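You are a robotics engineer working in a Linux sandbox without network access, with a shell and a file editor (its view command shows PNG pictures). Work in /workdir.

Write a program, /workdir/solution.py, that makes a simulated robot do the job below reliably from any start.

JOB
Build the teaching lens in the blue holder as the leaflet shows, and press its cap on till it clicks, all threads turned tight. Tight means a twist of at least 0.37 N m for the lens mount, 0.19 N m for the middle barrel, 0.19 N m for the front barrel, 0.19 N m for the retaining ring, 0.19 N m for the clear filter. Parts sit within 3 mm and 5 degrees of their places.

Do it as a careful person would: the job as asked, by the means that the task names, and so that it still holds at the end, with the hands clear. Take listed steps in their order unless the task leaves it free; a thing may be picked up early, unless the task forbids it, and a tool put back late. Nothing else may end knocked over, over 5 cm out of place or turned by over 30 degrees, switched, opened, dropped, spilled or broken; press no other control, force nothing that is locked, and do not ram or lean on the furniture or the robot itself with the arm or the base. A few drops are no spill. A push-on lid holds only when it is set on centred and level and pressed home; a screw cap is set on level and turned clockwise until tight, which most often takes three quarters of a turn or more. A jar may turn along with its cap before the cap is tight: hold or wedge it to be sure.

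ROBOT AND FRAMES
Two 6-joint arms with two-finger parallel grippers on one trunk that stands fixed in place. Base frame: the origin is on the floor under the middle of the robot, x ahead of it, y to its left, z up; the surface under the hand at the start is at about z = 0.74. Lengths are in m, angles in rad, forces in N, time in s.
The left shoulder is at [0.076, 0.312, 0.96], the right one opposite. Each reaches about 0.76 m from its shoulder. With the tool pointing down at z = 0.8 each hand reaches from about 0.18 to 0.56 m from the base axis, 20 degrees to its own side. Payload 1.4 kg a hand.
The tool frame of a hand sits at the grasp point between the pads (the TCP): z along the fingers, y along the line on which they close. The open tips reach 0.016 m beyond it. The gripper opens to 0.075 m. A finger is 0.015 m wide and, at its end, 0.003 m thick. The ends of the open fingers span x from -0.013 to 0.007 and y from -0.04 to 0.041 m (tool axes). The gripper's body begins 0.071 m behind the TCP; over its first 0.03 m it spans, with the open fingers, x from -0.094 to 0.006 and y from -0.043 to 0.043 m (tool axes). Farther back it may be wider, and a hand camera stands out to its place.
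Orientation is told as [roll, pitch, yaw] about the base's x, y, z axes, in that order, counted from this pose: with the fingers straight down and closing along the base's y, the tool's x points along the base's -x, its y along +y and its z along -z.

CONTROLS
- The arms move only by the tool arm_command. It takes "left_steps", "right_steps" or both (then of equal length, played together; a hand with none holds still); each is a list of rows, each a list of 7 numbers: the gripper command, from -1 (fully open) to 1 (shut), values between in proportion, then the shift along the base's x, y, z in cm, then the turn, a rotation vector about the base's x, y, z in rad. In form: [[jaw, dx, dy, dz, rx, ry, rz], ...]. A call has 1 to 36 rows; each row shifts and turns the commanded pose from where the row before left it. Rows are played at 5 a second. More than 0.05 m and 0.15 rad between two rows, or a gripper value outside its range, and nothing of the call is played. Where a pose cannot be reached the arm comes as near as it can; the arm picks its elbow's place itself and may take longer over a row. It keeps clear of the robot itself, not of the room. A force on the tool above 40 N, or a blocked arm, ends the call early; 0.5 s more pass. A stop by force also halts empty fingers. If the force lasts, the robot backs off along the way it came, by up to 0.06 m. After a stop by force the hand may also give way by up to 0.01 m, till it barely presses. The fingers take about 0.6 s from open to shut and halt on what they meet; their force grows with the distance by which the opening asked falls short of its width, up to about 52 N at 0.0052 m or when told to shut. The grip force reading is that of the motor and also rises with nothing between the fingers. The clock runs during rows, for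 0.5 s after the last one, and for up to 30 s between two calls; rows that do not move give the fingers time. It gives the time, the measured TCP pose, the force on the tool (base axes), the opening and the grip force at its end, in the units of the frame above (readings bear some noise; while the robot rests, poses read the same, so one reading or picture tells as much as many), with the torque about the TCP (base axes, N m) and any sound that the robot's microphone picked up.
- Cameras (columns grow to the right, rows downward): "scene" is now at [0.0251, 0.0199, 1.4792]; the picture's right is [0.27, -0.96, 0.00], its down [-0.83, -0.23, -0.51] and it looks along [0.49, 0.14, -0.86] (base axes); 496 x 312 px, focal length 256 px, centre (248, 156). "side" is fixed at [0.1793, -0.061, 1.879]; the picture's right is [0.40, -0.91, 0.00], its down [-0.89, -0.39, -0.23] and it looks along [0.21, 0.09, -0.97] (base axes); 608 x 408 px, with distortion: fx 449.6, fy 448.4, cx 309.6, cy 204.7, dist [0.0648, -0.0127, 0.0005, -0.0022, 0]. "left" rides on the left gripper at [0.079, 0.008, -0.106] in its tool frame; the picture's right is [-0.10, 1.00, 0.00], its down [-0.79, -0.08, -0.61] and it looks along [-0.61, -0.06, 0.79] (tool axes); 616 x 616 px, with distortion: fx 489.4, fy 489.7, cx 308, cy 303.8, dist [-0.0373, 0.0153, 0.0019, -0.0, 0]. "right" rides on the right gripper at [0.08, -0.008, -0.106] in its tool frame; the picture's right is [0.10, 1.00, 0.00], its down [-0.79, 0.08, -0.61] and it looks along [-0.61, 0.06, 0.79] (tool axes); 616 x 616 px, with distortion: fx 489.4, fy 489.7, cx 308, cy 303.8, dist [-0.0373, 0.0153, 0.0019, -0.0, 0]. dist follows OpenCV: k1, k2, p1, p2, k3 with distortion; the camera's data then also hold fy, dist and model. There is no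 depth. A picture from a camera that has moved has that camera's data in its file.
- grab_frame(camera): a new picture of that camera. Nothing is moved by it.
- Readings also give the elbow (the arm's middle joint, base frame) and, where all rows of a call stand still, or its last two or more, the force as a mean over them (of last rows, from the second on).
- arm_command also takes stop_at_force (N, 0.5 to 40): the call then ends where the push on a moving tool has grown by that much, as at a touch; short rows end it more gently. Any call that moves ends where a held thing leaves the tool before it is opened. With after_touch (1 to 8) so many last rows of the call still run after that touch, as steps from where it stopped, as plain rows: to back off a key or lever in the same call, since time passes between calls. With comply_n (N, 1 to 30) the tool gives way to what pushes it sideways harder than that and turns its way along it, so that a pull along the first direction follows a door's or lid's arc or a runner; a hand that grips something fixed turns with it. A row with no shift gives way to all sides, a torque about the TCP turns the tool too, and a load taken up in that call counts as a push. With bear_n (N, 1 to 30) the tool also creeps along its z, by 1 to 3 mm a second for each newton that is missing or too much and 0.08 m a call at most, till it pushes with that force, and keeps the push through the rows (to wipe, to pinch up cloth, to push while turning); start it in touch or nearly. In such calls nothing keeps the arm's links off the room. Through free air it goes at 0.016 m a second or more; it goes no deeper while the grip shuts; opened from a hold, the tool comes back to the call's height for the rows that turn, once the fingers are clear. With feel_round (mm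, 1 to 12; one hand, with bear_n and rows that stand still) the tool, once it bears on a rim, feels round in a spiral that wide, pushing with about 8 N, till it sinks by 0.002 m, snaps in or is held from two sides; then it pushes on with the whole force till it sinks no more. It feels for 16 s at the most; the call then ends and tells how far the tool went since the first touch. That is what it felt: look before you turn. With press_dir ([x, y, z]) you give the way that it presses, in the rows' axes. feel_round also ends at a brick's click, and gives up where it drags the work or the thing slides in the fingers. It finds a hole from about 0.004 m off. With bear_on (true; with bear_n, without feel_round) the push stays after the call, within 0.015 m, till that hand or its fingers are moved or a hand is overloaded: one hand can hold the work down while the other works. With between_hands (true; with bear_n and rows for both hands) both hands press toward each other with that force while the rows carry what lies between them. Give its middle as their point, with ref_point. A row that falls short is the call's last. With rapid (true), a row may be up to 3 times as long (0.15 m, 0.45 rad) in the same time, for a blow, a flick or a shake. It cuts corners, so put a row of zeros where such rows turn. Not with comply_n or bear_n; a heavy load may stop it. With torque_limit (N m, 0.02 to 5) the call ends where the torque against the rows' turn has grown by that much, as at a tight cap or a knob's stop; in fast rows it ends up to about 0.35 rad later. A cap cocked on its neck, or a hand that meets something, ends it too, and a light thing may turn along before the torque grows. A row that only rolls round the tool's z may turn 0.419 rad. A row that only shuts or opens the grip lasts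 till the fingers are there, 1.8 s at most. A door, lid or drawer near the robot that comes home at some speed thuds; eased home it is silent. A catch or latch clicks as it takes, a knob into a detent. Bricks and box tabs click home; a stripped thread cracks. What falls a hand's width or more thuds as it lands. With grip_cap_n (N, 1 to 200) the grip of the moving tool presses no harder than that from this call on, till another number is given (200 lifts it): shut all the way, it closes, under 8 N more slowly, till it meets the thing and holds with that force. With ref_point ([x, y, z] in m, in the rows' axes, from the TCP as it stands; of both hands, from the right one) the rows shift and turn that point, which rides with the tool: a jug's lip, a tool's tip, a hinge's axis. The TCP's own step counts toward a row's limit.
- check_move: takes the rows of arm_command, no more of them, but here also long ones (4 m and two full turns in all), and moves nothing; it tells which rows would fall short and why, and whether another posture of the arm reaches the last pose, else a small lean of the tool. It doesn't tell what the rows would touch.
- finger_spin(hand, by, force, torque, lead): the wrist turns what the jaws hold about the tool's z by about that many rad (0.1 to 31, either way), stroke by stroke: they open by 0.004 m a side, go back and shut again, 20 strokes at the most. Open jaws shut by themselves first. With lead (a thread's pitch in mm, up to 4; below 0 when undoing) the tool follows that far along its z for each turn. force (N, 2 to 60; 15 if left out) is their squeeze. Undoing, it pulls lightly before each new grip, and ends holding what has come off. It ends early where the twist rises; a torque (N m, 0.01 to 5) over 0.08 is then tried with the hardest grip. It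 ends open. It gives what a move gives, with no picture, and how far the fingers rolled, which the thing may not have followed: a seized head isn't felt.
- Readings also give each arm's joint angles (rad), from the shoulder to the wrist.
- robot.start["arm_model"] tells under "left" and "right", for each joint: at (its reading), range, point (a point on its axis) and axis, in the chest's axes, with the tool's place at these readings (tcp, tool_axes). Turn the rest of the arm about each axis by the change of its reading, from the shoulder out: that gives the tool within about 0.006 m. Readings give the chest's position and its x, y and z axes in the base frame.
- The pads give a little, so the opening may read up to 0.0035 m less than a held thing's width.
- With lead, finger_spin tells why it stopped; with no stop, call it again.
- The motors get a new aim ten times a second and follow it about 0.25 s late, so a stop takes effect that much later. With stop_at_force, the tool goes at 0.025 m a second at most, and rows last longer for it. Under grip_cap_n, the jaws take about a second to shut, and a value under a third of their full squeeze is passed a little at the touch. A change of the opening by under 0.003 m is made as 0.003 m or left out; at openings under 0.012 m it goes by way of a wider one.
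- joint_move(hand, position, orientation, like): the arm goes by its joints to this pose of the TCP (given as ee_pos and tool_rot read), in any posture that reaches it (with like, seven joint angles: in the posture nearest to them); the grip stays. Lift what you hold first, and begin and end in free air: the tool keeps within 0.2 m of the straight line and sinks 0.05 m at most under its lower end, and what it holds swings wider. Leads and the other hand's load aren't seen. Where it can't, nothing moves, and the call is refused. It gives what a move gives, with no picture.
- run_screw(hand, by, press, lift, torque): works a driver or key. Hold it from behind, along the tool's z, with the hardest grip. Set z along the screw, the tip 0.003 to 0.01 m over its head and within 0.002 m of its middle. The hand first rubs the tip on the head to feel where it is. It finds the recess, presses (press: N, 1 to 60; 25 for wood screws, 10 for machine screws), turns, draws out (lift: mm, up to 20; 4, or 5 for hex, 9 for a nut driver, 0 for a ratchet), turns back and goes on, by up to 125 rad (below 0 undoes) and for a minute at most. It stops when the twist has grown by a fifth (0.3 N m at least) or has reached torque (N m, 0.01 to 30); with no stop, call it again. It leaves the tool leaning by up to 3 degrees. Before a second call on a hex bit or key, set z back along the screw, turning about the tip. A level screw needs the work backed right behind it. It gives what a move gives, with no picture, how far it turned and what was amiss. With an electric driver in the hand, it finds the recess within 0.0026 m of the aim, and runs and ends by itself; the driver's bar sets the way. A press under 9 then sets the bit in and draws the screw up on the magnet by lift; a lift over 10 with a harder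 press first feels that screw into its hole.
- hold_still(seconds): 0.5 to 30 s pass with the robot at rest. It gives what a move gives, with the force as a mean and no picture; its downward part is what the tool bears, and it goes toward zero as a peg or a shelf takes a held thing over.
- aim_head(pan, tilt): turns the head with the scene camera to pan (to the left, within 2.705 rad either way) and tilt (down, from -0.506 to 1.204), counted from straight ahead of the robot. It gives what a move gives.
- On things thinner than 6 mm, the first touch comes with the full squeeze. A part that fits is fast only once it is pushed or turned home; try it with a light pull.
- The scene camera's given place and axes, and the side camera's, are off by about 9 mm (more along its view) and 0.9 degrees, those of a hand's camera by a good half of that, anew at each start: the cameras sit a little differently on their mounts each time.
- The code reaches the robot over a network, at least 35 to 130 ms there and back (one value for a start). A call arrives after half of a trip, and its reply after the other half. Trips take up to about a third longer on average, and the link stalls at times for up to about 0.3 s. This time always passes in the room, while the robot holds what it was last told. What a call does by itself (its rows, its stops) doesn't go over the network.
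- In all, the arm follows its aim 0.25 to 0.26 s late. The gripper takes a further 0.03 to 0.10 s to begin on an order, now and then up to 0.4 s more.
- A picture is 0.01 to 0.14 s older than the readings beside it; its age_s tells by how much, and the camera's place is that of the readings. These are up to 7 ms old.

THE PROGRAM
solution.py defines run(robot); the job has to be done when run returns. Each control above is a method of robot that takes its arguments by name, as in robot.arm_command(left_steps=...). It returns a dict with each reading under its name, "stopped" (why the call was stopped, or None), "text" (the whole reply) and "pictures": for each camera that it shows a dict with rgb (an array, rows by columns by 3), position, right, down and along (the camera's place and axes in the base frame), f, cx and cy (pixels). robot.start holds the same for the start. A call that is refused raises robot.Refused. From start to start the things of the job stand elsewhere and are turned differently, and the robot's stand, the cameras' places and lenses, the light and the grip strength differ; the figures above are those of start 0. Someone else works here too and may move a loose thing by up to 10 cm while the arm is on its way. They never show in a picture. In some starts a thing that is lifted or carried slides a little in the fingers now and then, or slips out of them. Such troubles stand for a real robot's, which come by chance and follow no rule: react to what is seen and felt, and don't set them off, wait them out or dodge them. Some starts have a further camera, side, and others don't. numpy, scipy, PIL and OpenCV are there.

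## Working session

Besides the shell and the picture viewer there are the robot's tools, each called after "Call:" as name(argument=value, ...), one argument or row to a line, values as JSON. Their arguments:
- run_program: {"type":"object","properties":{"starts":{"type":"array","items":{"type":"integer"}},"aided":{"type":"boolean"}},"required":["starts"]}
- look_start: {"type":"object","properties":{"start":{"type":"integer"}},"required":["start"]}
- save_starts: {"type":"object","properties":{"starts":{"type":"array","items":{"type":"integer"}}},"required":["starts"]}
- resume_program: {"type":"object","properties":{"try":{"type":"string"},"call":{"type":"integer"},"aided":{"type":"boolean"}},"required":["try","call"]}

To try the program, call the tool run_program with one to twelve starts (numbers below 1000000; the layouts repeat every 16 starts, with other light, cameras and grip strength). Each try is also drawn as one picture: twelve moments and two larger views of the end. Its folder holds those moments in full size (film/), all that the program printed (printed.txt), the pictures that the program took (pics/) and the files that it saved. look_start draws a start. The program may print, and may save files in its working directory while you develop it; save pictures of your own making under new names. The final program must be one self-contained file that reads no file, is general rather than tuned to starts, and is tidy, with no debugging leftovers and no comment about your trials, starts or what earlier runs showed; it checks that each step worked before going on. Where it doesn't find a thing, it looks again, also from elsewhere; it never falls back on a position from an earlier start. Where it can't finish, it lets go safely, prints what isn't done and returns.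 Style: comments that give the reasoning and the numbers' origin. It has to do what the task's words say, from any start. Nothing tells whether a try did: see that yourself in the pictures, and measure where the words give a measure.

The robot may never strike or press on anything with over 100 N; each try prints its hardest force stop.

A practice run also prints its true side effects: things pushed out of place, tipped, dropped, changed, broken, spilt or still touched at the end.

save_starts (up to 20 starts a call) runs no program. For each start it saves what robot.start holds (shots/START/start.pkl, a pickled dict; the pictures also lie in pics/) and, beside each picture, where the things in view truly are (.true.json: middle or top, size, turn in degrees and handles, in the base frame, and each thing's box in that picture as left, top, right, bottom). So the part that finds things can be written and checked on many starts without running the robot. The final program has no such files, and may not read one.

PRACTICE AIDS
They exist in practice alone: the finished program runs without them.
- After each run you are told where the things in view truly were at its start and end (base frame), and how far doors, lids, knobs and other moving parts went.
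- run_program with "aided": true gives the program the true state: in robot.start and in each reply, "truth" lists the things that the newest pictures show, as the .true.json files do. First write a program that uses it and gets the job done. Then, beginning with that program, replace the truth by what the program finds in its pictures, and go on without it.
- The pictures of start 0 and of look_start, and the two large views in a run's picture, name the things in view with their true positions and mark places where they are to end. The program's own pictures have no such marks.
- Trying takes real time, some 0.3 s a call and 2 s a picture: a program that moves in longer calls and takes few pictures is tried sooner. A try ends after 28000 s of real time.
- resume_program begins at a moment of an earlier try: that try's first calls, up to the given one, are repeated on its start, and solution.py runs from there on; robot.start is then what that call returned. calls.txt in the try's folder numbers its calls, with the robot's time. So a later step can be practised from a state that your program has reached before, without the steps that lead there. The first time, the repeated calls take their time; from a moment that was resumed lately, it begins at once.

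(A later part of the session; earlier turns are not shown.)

View /workdir/v/chk209.png

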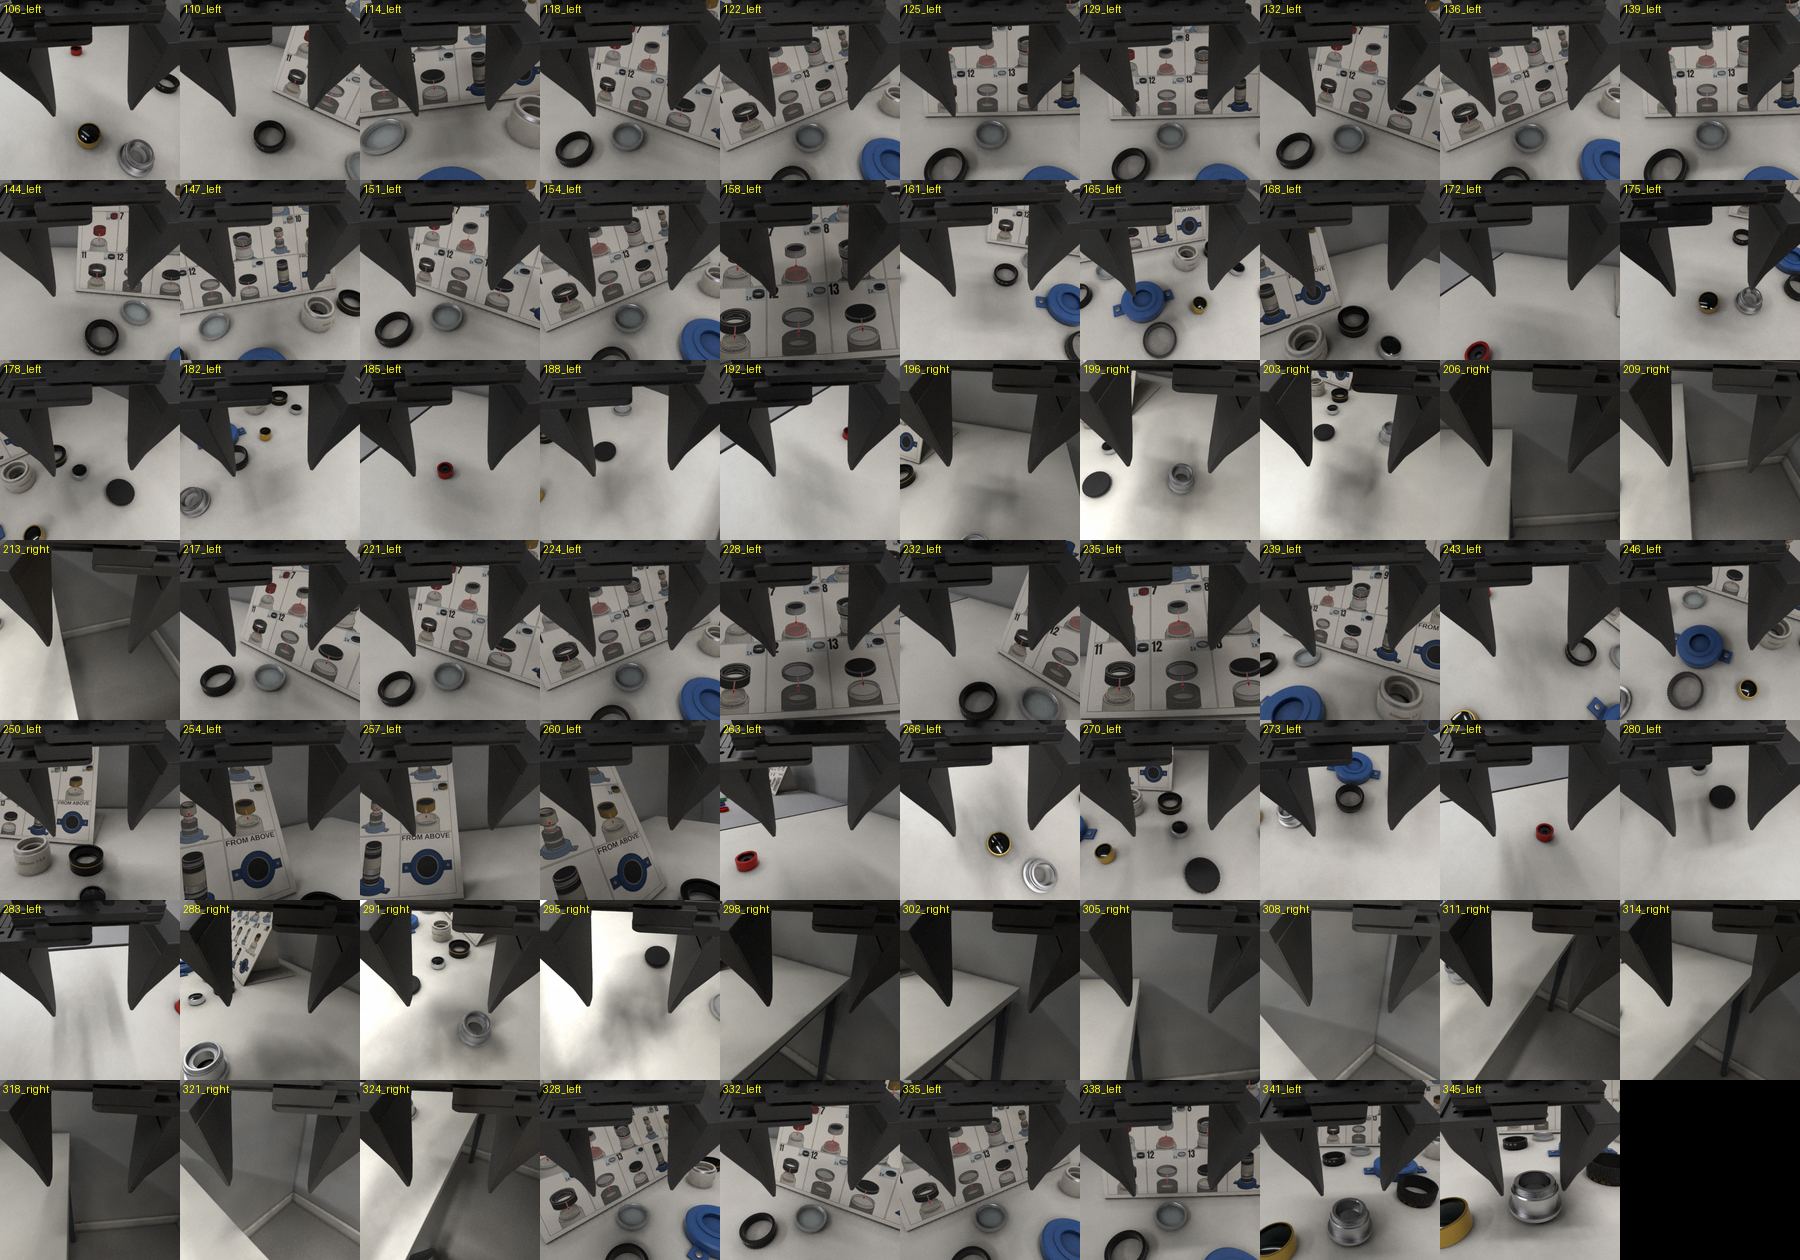

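```bash
cd /workdir; sed -n 1130,1660p solution.py
```

```text
        self.loose[part].sure = True
        self.dropped.discard(part)

    def lose(self, part, place):
        """Notes that a part has left the fingers above this place, and may lie anyhow."""
        self.rig.put(part, place, 0.03)
        self.loose.pop(part, None)
        self.dropped.add(part)

    def picture(self, hand):
        """A view from the hand at rest. Its pose is taken from the same readings that steer the
        arm, since the place given with the picture differs from them by a millimetre."""
        for _ in range(4):
            before = hand.read("ee_pos")
            self.call("hold_still", seconds=0.5)
            if norm(hand.read("ee_pos") - before) < 0.0005:
                break
        view = View(self.call("grab_frame", camera=hand.side)["pictures"][hand.side])
        view.q = hand.joints()
        self.rig.new_posture(hand.side, view.q)
        return view

    def shape_of(self, thing):
        return self.stack if thing is HOLDER else thing.shape

    def block_hand(self, hand, view):
        place, axes = self.rig.mount(hand.side)
        view.blocked[:] = 0
        block_gripper(view, (place, axes), float(hand.read("opening")))
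        if hand.load:
            view.block((hull_points(hand.load.shape, *hand.grasp) - place) @ axes, 4)

    def measure_load(self, hand, view):
        """Finds the part between the fingers. If it has slid, it may also have swivelled on the pads."""
        part, (place, axes) = hand.load, self.rig.mount(hand.side)
        opening, shape = float(hand.read("opening")), part.shape
        if part.soft:
            shape = shape.squashed(axes[1], min(1.0, opening / (2 * part.wall)))
        view.blocked[:] = 0
        foot, axis = axes.T @ (hand.grasp[0] - place), axes.T @ hand.grasp[1]
        fits = [find(shape, view, foot, axis, 14, 0.03, 0.06)]
        if fits[0] is None or fits[0].score < 0.5 or norm(fits[0].foot - foot) > 0.002:
            fits += [find(shape, view, foot, rot(axes[1] * swing) @ axis, 50, 0.1, 0.05)
                     for swing in np.arange(-0.3, 0.31, 0.075)]
        fit = max(filter(None, fits), key=lambda fit: fit.score, default=None)
        # The jaws centre what they hold, so a part that shows off to one side is not in them.
        if (fit is None or fit.score < (0.35 if hand.read("finger_force") > 2 else 0.45)
                or opening < 1.2 * part.wall or abs((place + axes @ fit.foot)[1]) > 0.008):
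            raise Trouble(f"the {part.name} is not in the fingers")
        hand.grasp = place + axes @ fit.foot, axes @ fit.axis

    def take_in(self, hand, view, thing, fit):
        X = edge_points(self.shape_of(thing), view, fit.foot, fit.axis)[0]
        return len(X) > 0 and self.rig.learn(hand.side, view.q, thing, fit, float(np.mean((X - fit.foot) @ fit.axis)))

    def look(self, hand, view=None, seen=(), only=None):
        """Finds the known things where they are expected, nearest first since they hide one
        another, and learns from them. Returns their fits, with those already seen."""
        view, seen, rig = view or self.picture(hand), dict(seen), self.rig
        self.block_hand(hand, view)
        eye = rig.camera(hand.side, view.q)[0]
        for thing in only or sorted([HOLDER, *self.loose], key=lambda thing: norm(rig.place(thing) - eye)):
            shape = self.shape_of(thing)
            foot, axis, G = rig.expect(hand.side, view.q, thing)
            if foot[2] < 0.03 or norm(foot) > 0.45:
                continue
            X, _, _, _, share = edge_points(shape, view, foot, axis)
            if thing not in seen and len(X) > 30 and share > (0.2 if thing is HOLDER and self.built else 0.55):
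                middle = X.mean(0)
                F = frame_of(middle / norm(middle))
                A = F.T @ np.hstack([np.eye(3), -skew(middle - foot) @ frame_of(axis)[:, :2]]) @ G
                doubt = 3 * np.sqrt(np.diag(A @ rig.C @ A.T)) / norm(middle)
                reach = int(np.clip(max(doubt[:2]) * view.f[0], 7, 100))
                fit = find(shape, view, foot, axis, reach, min(doubt[2], 0.1))
                if (fit is not None and fit.score > 0.4
                        and (reach < 20 or thing is HOLDER or has_colour(thing, view, fit.foot, fit.axis))
                        and self.take_in(hand, view, thing, fit)):
                    seen[thing] = fit
                elif (share > 0.8 and thing in self.loose
                      and (not fit or fit.score < 0.3 or self.loose[thing].score < 0.6)):
                    self.loose[thing] = Record()
            if thing in seen:
                foot, axis = seen[thing].foot, seen[thing].axis
                if thing in self.loose:
                    self.loose[thing].note(seen[thing].score, eye)
            view.block(hull_points(shape, foot, axis), 3)
        return seen

    def scan(self, hand, view=None):
        """Like look, but also tells the parts in the picture by shape and colour alone, so that new,
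        moved and mistaken ones are put right."""
        view, rig = view or self.picture(hand), self.rig
        seen = self.look(hand, view)
        self.block_hand(hand, view)
        view.block(hull_points(self.stack, *rig.expect(hand.side, view.q, HOLDER)[:2]), 4)
        eye, axes, _ = rig.camera(hand.side, view.q)
        wanted = [part for part in KIT if part not in self.built and part is not hand.load]
        for part, fit in list(sightings(wanted, view, (eye, axes))):
            foot, old = eye + axes @ fit.foot, self.loose.get(part, Record())
            beside = [other for other in self.loose if norm((rig.place(other) - foot)[:2])
                      < 0.7 * (other.shape.radius + part.shape.radius)]
            if any(other in seen and (other is part or seen[other].evidence > fit.evidence) for other in beside):
                continue
            if part not in beside and fit.score < old.score + 0.05 * old.sure:
                continue
            if any(self.loose[other].score > fit.score for other in beside if other not in seen and other is not part):
                continue
            for other in beside:
                del self.loose[other]
                seen.pop(other, None)
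            rig.put(part, foot, 0.02)
            self.loose[part] = Record()
            view.blocked[:] = 0
            if self.take_in(hand, view, part, fit):
                seen[part] = fit
                self.loose[part].note(fit.score, eye)
        return seen

    def place_on_lens(self, hand, view, part):
        """The part's foot and lean, if it shows on the lens: on its axis, else perched on its top."""
        self.block_hand(hand, view)
        base, up, _ = self.rig.expect(hand.side, view.q, HOLDER)
        # The lens's own edges are left out, or its top would pass for the part.
        for pixel in edge_points(self.stack, view, base, up, 1.0)[1]:
            cv2.circle(view.blocked, tuple(pixel.round().astype(int).tolist()), 2, 1, -1)
        top = max(self.stack.height, part.seat)
        leaning = [rot(frame_of(up) @ heading(a) * 0.2) @ up for a in np.arange(6) * math.pi / 3]
        for guesses in ([(z, up, 10, 0.0) for z in np.arange(part.seat, top + 0.005, 0.004)],
                        [(top, axis, 45, 0.06, 0.1) for axis in [up] + leaning]):
            fits = []
            for z, *guess in guesses:
                shape = Shape(np.vstack([part.shape.rings, self.stack.rings - np.array([0, 0, z, z]) / MM]),
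                              part.shape.edges)
                shape.radius, shape.height = part.shape.radius, part.shape.height
                fits.append(find(shape, view, base + up * z, *guess))
            fits = [fit for fit in fits if fit and fit.score > 0.5 and (fit.foot - base) @ up > part.seat - 0.0025]
            if fits:
                fit = max(fits, key=lambda fit: fit.evidence)
                break
        else:
            return None
        # A picture tells directions better than distances, so the ray to the part's top is cut with
        # the axis, provided that it passes near.
        rim = fit.foot + fit.axis * part.shape.height
        A = np.column_stack([up, -rim / norm(rim)])
        cut = np.linalg.lstsq(A, -base, rcond=None)[0]
        offset = self.rig.camera(hand.side, view.q)[1] @ (fit.foot - base)
        if norm(A @ cut + base) < 0.002 and abs(norm(rim) - cut[1]) < 0.005:
            offset = UP * (cut[0] - part.shape.height)
        return self.rig.place(HOLDER) + offset, norm(between(up, fit.axis))


# ----------------------------------------------------------------------------------------------
# Planning ways and grips
# ----------------------------------------------------------------------------------------------

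PARK = {side: (np.array([0.24, 0.52 * s, 0.96]), aim(0.6 * s, 0)) for side, s in SIDES.items()}
RELAY_TILTS = np.r_[np.arange(0.35, 0.8, 0.08), np.arange(0.8, 1.05, 0.03)]


def lens_height(part):
    """The height of the lens when it is this part's turn."""
    return max([HOLDER.shape.height] + [p.seat + p.shape.height for p in KIT[:KIT.index(part)]])


def clear_height(side, p, R):
    """How far a gripping pose has to rise for the hand and its part to be above all parts."""
    return FLOOR + 0.014 - min(TABLE, lowest(hand_balls(side, p, R, WIDE_OPEN)))


class Planner(Bench):
    def posts(self, without=(), top=0.0):
        """What stands on the table, as upright cylinders; the lens at least as tall as top."""
        x, y, _ = self.rig.place(HOLDER)
        posts = [(x, y, 0.044, TABLE + 0.024), (x, y, 0.03, TABLE + max(top, self.stack.height))]
        posts += [(x, y + d, 0.016, TABLE + 0.009) for d in (-0.055, 0.055)]  # the holder's two tabs
        return posts + [(*self.rig.place(part)[:2], part.shape.radius, TABLE + part.shape.height)
                        for part in self.loose if part not in without]

    def travel_gap(self, hand, p, R):
        load = hull_points(hand.load.shape, *hand.grasp)[::2] if hand.load else None
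        balls = hand_balls(hand.side, p, R, 2 * hand.load.wall if hand.load else WIDE_OPEN, load)
        return min(gap_to_posts(balls, self.posts()[1:2]), gap_to_stand(balls), lowest(balls) - FLOOR + 0.006)

    def route(self, hand, start, goal):
        """Corners of the shortest way found above the parts and clear of the lens, or None. It keeps
        18 mm off if it can, else 8 mm; less only near an end that is itself nearer."""
        ends = [(p, self.travel_gap(hand, p, R) - 0.002) for p, R in (start, goal)]

        def detours(p, R):
            out, corners = outward(hand.side, p), []
            for z in [p[2]] + [z for z in np.arange(0.83, 1.0, 0.025) if z > p[2]]:
                for shift in (0 * out, -0.07 * out, -0.14 * out, 0.07 * np.cross(UP, out), -0.07 * np.cross(UP, out)):
                    if hand.reaches(np.r_[p[:2], z] + shift, R, 0.001):
                        corners.append((np.r_[p[:2], z] + shift, R))
            return corners

        def free(a, b, clearance):
            poses = line(*a, *b, 0.012, 0.1)
            for p, R in poses[2::4] + poses[::4] + poses[1::2]:
                need = min([clearance] + [gap + 0.2 * norm(p - end) for end, gap in ends])
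                if self.travel_gap(hand, p, R) < need or not hand.reaches(p, R, 0.001):
                    return False
            return True

        if free(start, goal, 0.018):
            return [goal]
        for clearance in (0.018, 0.008):
            firsts = [corner for corner in detours(*start) if free(start, corner, clearance)]
            lasts = [corner for corner in detours(*goal) if free(corner, goal, clearance)]
            ways = [[start, a, b, goal] for a in firsts for b in lasts]
            for way in sorted(ways, key=lambda way: sum(norm(a[0] - b[0]) for a, b in zip(way, way[1:]))):
                if free(way[1], way[2], clearance):
                    return way[1:]
        return None

    def travel(self, hand, p, R):
        """Moves a hand through free air. Only one arm works at a time; the other waits aside."""
        other = self.hands["left" if hand.side == "right" else "right"]
        if p is not PARK[hand.side][0] and norm(other.pose()[0] - PARK[other.side][0]) > 0.06:
            self.travel(other, *PARK[other.side])
        start = hand.pose()
        corners = self.route(hand, start, (p, R))
        if corners is None:
            raise Trouble(f"no free way for the {hand.side} hand to {p.round(3)}")
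        hand.bias = np.zeros(6)
        poses = []
        for a, b in zip([start] + corners, corners):
            poses += line(*a, *b, 0.03, 0.12) + [b]  # a still row, so that the corner isn't cut
        hand.move(poses + [(p, R)])

    def viewpoint(self, hand, target, yaw, tilt, distance):
        """The tool pose from which the target shows in the free upper part of the picture."""
        R = aim(yaw, tilt)
        place, axes = self.rig.mount(hand.side)
        ray = axes @ [0, -0.33, 1]
        return target - R @ (place + ray / norm(ray) * distance), R

    def go_to_see(self, hand, target, swing=0.0, tilt=-0.3, distance=0.34):
        """Brings the camera to look at a place, as steeply as the arm allows. False if it can't."""
        hand.jaw = -1.0
        for tilt in np.arange(tilt, 0.75, 0.1):
            pose = self.viewpoint(hand, target, bearing(hand.side, target) + swing, tilt, distance)
            if (pose[0][0] > TRUNK_FRONT and hand.reaches(*pose) and self.travel_gap(hand, *pose) > 0.03
                    and self.route(hand, hand.pose(), pose)):
                self.travel(hand, *pose)
                return True
        return False

    def go_round(self, place, tilt, distance):
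        """Brings a camera to see a place from three sides, or as many as can be had, and yields the
        hand at each."""
        hands = sorted(self.hands.values(), key=lambda hand: hand is not self.hand_for(place))
        views = (hand for hand in hands for swing in (0.7, 0, -0.7, 1.2, -1.2, 0.35, -0.35)
                 if any(self.go_to_see(hand, place, swing, tilt, distance + back) for back in (0, 0.04, 0.08)))
        return itertools.islice(views, 3)

    def grip_gap(self, hand, p, R, opening, posts):
        """The room around the open hand on its way down to a grip; negative if that's out of reach."""
        balls = hand_balls(hand.side, p, R, opening)
        body = balls[balls[:, 3] > 0]
        # Fingers that lean far reach well past the part's axis, so they may fall 4 mm short.
        if not (lowest(body) > TABLE + 0.001 and hand.reaches(p, R, 0.007 if R[2, 2] < -0.6 else 0.002)
                and hand.reaches(p + UP * clear_height(hand.side, p, R), R, 0.001)):
            return -1.0
        # The arm is modelled more coarsely than the fingers, so stand and lens get a wider berth.
        return min(gap_to_stand(balls) - 0.005, gap_to_posts(body, posts[1:2]) - 0.008,
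                   *(gap_to_posts(balls + [0, 0, z, 0], posts) for z in (0, 0.015)))

    def best_grip(self, hand, part, foot, tilts, posts, room=0.003):
        """(cost, yaw, tilt) of the best way to take a part, or None. Wanted: 12 mm of room, the
        first of the tilts, the hand in line with the arm, and the elbow not nearly straight."""
        grips = []
        for rank, tilt in enumerate(tilts):
            for swing in sorted(np.arange(-1.5, 1.51, 0.15), key=abs):
                cost = 0.2 * abs(swing) + 0.1 * rank
                if grips and cost >= min(grips)[0]:
                    break
                yaw = bearing(hand.side, foot) + swing
                pose = grip_pose(part, foot, yaw, tilt)
                gap = self.grip_gap(hand, *pose, jaw_gap(part.wall), posts)
                if gap > room:
                    bend = self.rig.motors_for(hand.side, *pose)[2] - self.rig.least_elbow(hand.side, foot)
                    grips.append((cost + 100 * max(0.0, 0.012 - gap) + 2 * max(0.0, 0.2 - bend), yaw, tilt))
        return min(grips, default=None)

    def building_tilts(self, part):
        """Tilts with which the left hand can bring this part onto the lens and turn it there."""
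        hand, place = self.hands["left"], self.rig.place(HOLDER)
        swing = 0.6 if part.fit == "thread" else 0
        for tilt in np.arange(0.42, 0.7, 0.04):
            if all(hand.reaches(*grip_pose(part, place + UP * (lens_height(part) + 0.015), bearing("left", place) + s,
                                           tilt), 0.011) for s in (-swing, swing)):
                break
        return [tilt, tilt + 0.05, tilt + 0.1]

    def relay_grips(self, part, posts, room=0.003):
        """(cost, yaw, tilt, side) for each hand that can take the part at all, the best first."""
        foot = self.rig.place(part)
        grips = [(self.best_grip(hand, part, foot, RELAY_TILTS, posts, room), side)
                 for side, hand in self.hands.items()]
        return sorted((*grip, side) for grip, side in grips if grip)

    def free_spot(self, hand, part, tilt, away_from=None):
        """A place and yaw where this hand can set the part down, such that the left one can take it
        up when its turn comes. It keeps to x < 0.56, well in front of the leaflet."""
        left, now, then = self.hands["left"], self.posts([part]), self.posts([part], lens_height(part))
        spots = []
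        for x in np.arange(0.28, 0.56, 0.02):
            for y in np.arange(-0.2, 0.6, 0.02):
                spot = np.array([x, y, TABLE])
                room = gap_to_posts(np.array([[x, y, TABLE, part.shape.radius]]), now)
                far = max(norm((spot - shoulder(side))[:2]) for side in ("left", hand.side))
                if room > 0.018 and far < 0.55 and (away_from is None or norm(spot - away_from) > 0.22):
                    spots.append((norm(spot - self.rig.place(part)) * 0.5 + 2 * max(0.0, far - 0.47)
                                  + 6 * max(0.0, 0.05 - room), x, y))
        tilts = self.building_tilts(part)[:1]
        for _, x, y in sorted(spots):
            spot = np.array([x, y, TABLE])
            down = self.best_grip(hand, part, spot, [tilt], now, 0.008)
            if down and self.best_grip(left, part, spot, tilts, then, 0.008):
                return spot, down[1]
        return None


# ----------------------------------------------------------------------------------------------
# Setting a fallen part upright
# ----------------------------------------------------------------------------------------------

QUARTER = math.pi / 2
# With its pads 14 mm above the table, the hand can lean this far back and forward and still keep its
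# rail and its camera 8 mm above it: just a quarter turn.
LEAN_BACK, LEAN_FORWARD = -0.68, -0.68 + QUARTER


def pitched(yaw, quarters):
    """The axis of a part that a hand of this yaw has tipped forward by so many quarter turns."""
    return turn(yaw) @ rot([0, -quarters * QUARTER, 0]) @ UP


class Hold:
    """A way to grip a part across its axis: the pad's height along that axis and the radius it meets.
    quarters tells how the part stands when the hand has this tilt."""

    def __init__(self, part, quarters, tilt):
        shape = part.shape
        self.part, self.radius = part, max(part.wall, shape.radius)
        if quarters == 0:
            self.z, self.radius = part.tip + tip_depth(tilt), part.wall
        elif abs(quarters) == 2:  # The flanges are all within 14 mm of the foot.
            self.z = min(shape.height - 0.003, 0.014) - tip_depth(tilt)
        else:
            self.z = shape.rings[shape.rings[:, 1].argmax(), 2:].mean() * MM

    def pose(self, foot, axis, yaw, tilt):
        R = aim(yaw, tilt)
        return foot + axis * self.z - R @ PAD, R

    def pose_at(self, spot, yaw, quarters, tilt):
        axis = pitched(yaw, quarters)
        return self.pose(resting(self.part.shape, spot, axis), axis, yaw, tilt)


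def quarter_turn(part, start, end):
    """The hold and the hand's two tilts that tip a part from start to end (in quarter turns)."""
    first, last = (LEAN_BACK, LEAN_FORWARD) if end > start else (LEAN_FORWARD, LEAN_BACK)
    return Hold(part, *((start, first) if start % 2 == 0 else (end, last))), first, last


class Righter(Planner):
    def fit_near(self, hand, view, part, foot, axis, depth):
        """(fit, foot, axis) of a part that lies within 15 mm of this pose, or None."""
        eye, axes, _ = self.rig.camera(hand.side, view.q)
        reach = int(0.015 * view.f[0] / norm(foot - eye))
        fit = find(part.whole, view, (foot - eye) @ axes, axis @ axes, reach, depth, leeway(axis))
        return fit and (fit, eye + axes @ fit.foot, axes @ fit.axis)

    def fit_resting(self, hand, view, part, place, axis):
        """Like fit_near for a view from above, where the table tells the distance best."""
        found = self.fit_near(hand, view, part, resting(part.shape, place, axis), axis, 0.0)
        if found is None:
            return None
        eye, (fit, foot, axis) = self.rig.camera(hand.side, view.q)[0], found
        ray = foot + axis * part.shape.height / 2 - eye
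        middle = eye + ray * (TABLE + middle_height(part.shape, axis) - eye[2]) / ray[2]
        return fit, resting(part.shape, middle, axis), axis

    def examine(self, part, place):
        """Foot and axis of the part at this place, or None if it isn't there. Some parts look nearly
        the same from both ends, so close views from three sides add up their evidence."""
        self.loose.pop(part, None)
        attitudes = resting_axes(part.shape)
        found = [[] for _ in attitudes]
        for hand in self.go_round(place, 0.2, 0.23):
            view = self.picture(hand)
            self.look(hand, view)
            for fits, axis in zip(found, attitudes):
                fits += filter(None, [self.fit_resting(hand, view, part, place, axis)])
        best = max(found, key=lambda fits: sum(fit.evidence for fit, _, _ in fits))
        _, foot, axis = max(best, key=lambda pose: pose[0].score, default=(None, None, None))
        if sum(fit.score > 0.45 and norm(other - foot) < 0.01 for fit, other, _ in best) < 2:
            return None
        return foot, axis

    def locate(self, hand, part, foot, axis):
        """The foot and axis of a part near where it is expected, from where the hand is."""
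        view = self.picture(hand)
        self.look(hand, view)
        self.block_hand(hand, view)
        found = self.fit_near(hand, view, part, foot, axis, 0.08)
        if found is None or found[0].score < 0.4:
            raise Trouble(f"the {part.name} does not lie as expected")
        return found[1:]

    def hold_gap(self, hand, hold, pose, posts):
        """The room for a hold, with the fingers open and shut."""
        return min(self.grip_gap(hand, *pose, opening, posts) for opening in (jaw_gap(hold.radius), 2 * hold.radius))

    def fallen_grips(self, part, foot, axis):
        """(hand, yaw, tilt, quarters) of each hand's roomiest grip on a fallen part, the best first."""
        grips, posts = [], self.posts([part])
        for hand in self.hands.values():
            if abs(axis[2]) > 0.7:
                ways = [(bearing(hand.side, foot) + swing, 2 * int(axis[2] < 0))
                        for swing in np.arange(-1.5, 1.51, 0.3)]
            else:
                ways = [(math.atan2(-q * axis[1], -q * axis[0]), q) for q in (1, -1)]
            options = []
            for yaw, quarters in ways:
                for tilt in np.arange(LEAN_BACK + 0.1, LEAN_FORWARD + 0.01, 0.1):
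                    hold = Hold(part, quarters, tilt)
                    gap = self.hold_gap(hand, hold, hold.pose(foot, axis, yaw, tilt), posts)
                    if gap > 0.002:
                        options.append((min(gap, 0.012) - 0.003 * abs(tilt - 0.3), yaw, tilt, quarters))
            if options:
                grips.append((*max(options), hand.side))
        return [(self.hands[side], *grip) for _, *grip, side in sorted(grips, reverse=True)]

    def turning_spot(self, hand, part, place, steps):
        """The nearest spot, with a yaw, where the hand has room for these quarter turns."""
        posts, spots = self.posts([part]), []
        for reach in (0.28, 0.31, 0.34, 0.37, 0.4):
            for angle in np.arange(-0.9, 0.91, 0.1):
                spot = np.r_[shoulder(hand.side)[:2], TABLE] + heading(angle) * reach
                room = gap_to_posts(np.array([[*spot, part.shape.radius]]), posts)
                if room > 0.025 and spot[0] > 0.28 and -0.45 < spot[1] < 0.6:
                    spots.append((norm(spot - place) + 4 * max(0.0, 0.06 - room), tuple(spot)))

        def has_room(spot, yaw, start, end):
            hold, first, last = quarter_turn(part, start, end)
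            a, b = hold.pose_at(spot, yaw, start, first), hold.pose_at(spot, yaw, end, last)
            return all(self.hold_gap(hand, hold, pose, posts) > 0.008 for pose in [a, b] + line(*a, *b, 1.0, 0.15))

        for _, spot in sorted(spots):
            for yaw in bearing(hand.side, spot) + np.array([0.6, -0.6, 0.9, -0.9, 1.2, -1.2]):
                if all(has_room(np.array(spot), yaw, *step) for step in steps):
                    return np.array(spot), yaw
        return None

    def grip_fallen(self, hand, hold, foot, axis, yaw, tilt):
        """Shuts the fingers, which stand open about the part, after a last look at it."""
        part = hold.part
        foot, axis = self.locate(hand, part, foot, axis)
        hand.settle(*hold.pose(foot, axis, yaw, tilt), within=0.0007)
        hand.grip(part, foot, axis=axis, radius=hold.radius)
        if hand.read("finger_force") < 4 and not part.soft:  # A thin flange sinks into the pads.
            hand.grip(part, foot, True, axis, hold.radius)

    def lay_down(self, hand, p, R):
        """Brings the held part down till it bears lightly on the table, and lets go."""
        hand.go(p + UP * 0.005, R)
        hand.settle(p + UP * 0.005, R, within=0.0008, tries=2)
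        hand.move([(p, R)] * 3, push=1.5)
        hand.bias = np.zeros(6)
        hand.set_jaws(jaw_gap(hand.load.shape.radius))
        hand.load = None

    def tip_over(self, hand, part, spot, yaw, start, end):
        """Swings the open fingers about the part, grips it, and tips it by a quarter turn."""
        hold, first, last = quarter_turn(part, start, end)
        axis = pitched(yaw, start)
        p, R = hold.pose_at(spot, yaw, start, first)
        now, axes = hand.pose()
        hand.move(line(now + UP * 0.004, axes, p + UP * 0.004, R, 0.012, 0.08) + [(p + UP * 0.004, R)])
        if start % 2:
            axis = max(resting_axes(part.shape, math.atan2(axis[1], axis[0])), key=axis.dot)
        self.grip_fallen(hand, hold, resting(part.shape, spot, axis), axis, yaw, first)
        # On the way round, the part's rim swings down by less than its radius.
        lift = UP * part.shape.radius * 0.8
        p, R = hand.pose()
        goal, axes = hold.pose_at(spot, yaw, end, last)
        hand.move([(p + lift, R)] * 2 + line(p + lift, R, goal + lift / 2, axes, 0.012, 0.08))
        self.lay_down(hand, goal, axes)

    def bring(self, hand, part, foot, axis, yaw, tilt, quarters, spot, new_yaw):
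        """Carries a part to a spot as it lies, and leaves the open fingers about it."""
        hold = Hold(part, quarters, tilt)
        hand.jaw = jaw_command(jaw_gap(hold.radius))
        p, R = hold.pose(foot, axis, yaw, tilt)
        rise = UP * clear_height(hand.side, p, R)
        self.travel(hand, p + rise, R)
        foot, axis = self.locate(hand, part, foot, axis)
        p = hold.pose(foot, axis, yaw, tilt)[0]
        hand.settle(p + rise, R, within=0.001, tries=2)
        hand.go(p + UP * 0.004, R)
        self.grip_fallen(hand, hold, foot, axis, yaw, tilt)
        hand.go(hand.pose()[0] + rise, R, step=0.02)
        p, R = hold.pose_at(spot, new_yaw, quarters, tilt)
        self.travel(hand, p + rise, R)
        self.lay_down(hand, p, R)

    def set_right(self, part, foot, axis):
        """Stands a fallen part on its foot, by quarter turns at a free spot. Whatever comes of it, the
        part is left to be looked for anew where the hand last had it."""
        for hand, yaw, tilt, quarters in self.fallen_grips(part, foot, axis):
            way = 1 if quarters < 0 else -1
            steps = [(q, q + way) for q in range(quarters, 0, way)]
            found = self.turning_spot(hand, part, foot, steps)
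            if found:
                break
        else:
            raise DeadEnd(f"the {part.name} lies where it can't be set right")
        try:
            self.bring(hand, part, foot, axis, yaw, tilt, quarters, *found)
            for step in steps:
                self.tip_over(hand, part, *found, *step)
        finally:
            p, R = hand.pose()
            self.lose(part, p + R @ PAD)
            hand.load, hand.bias = None, np.zeros(6)
            hand.set_jaws(jaw_gap(part.shape.radius))
```

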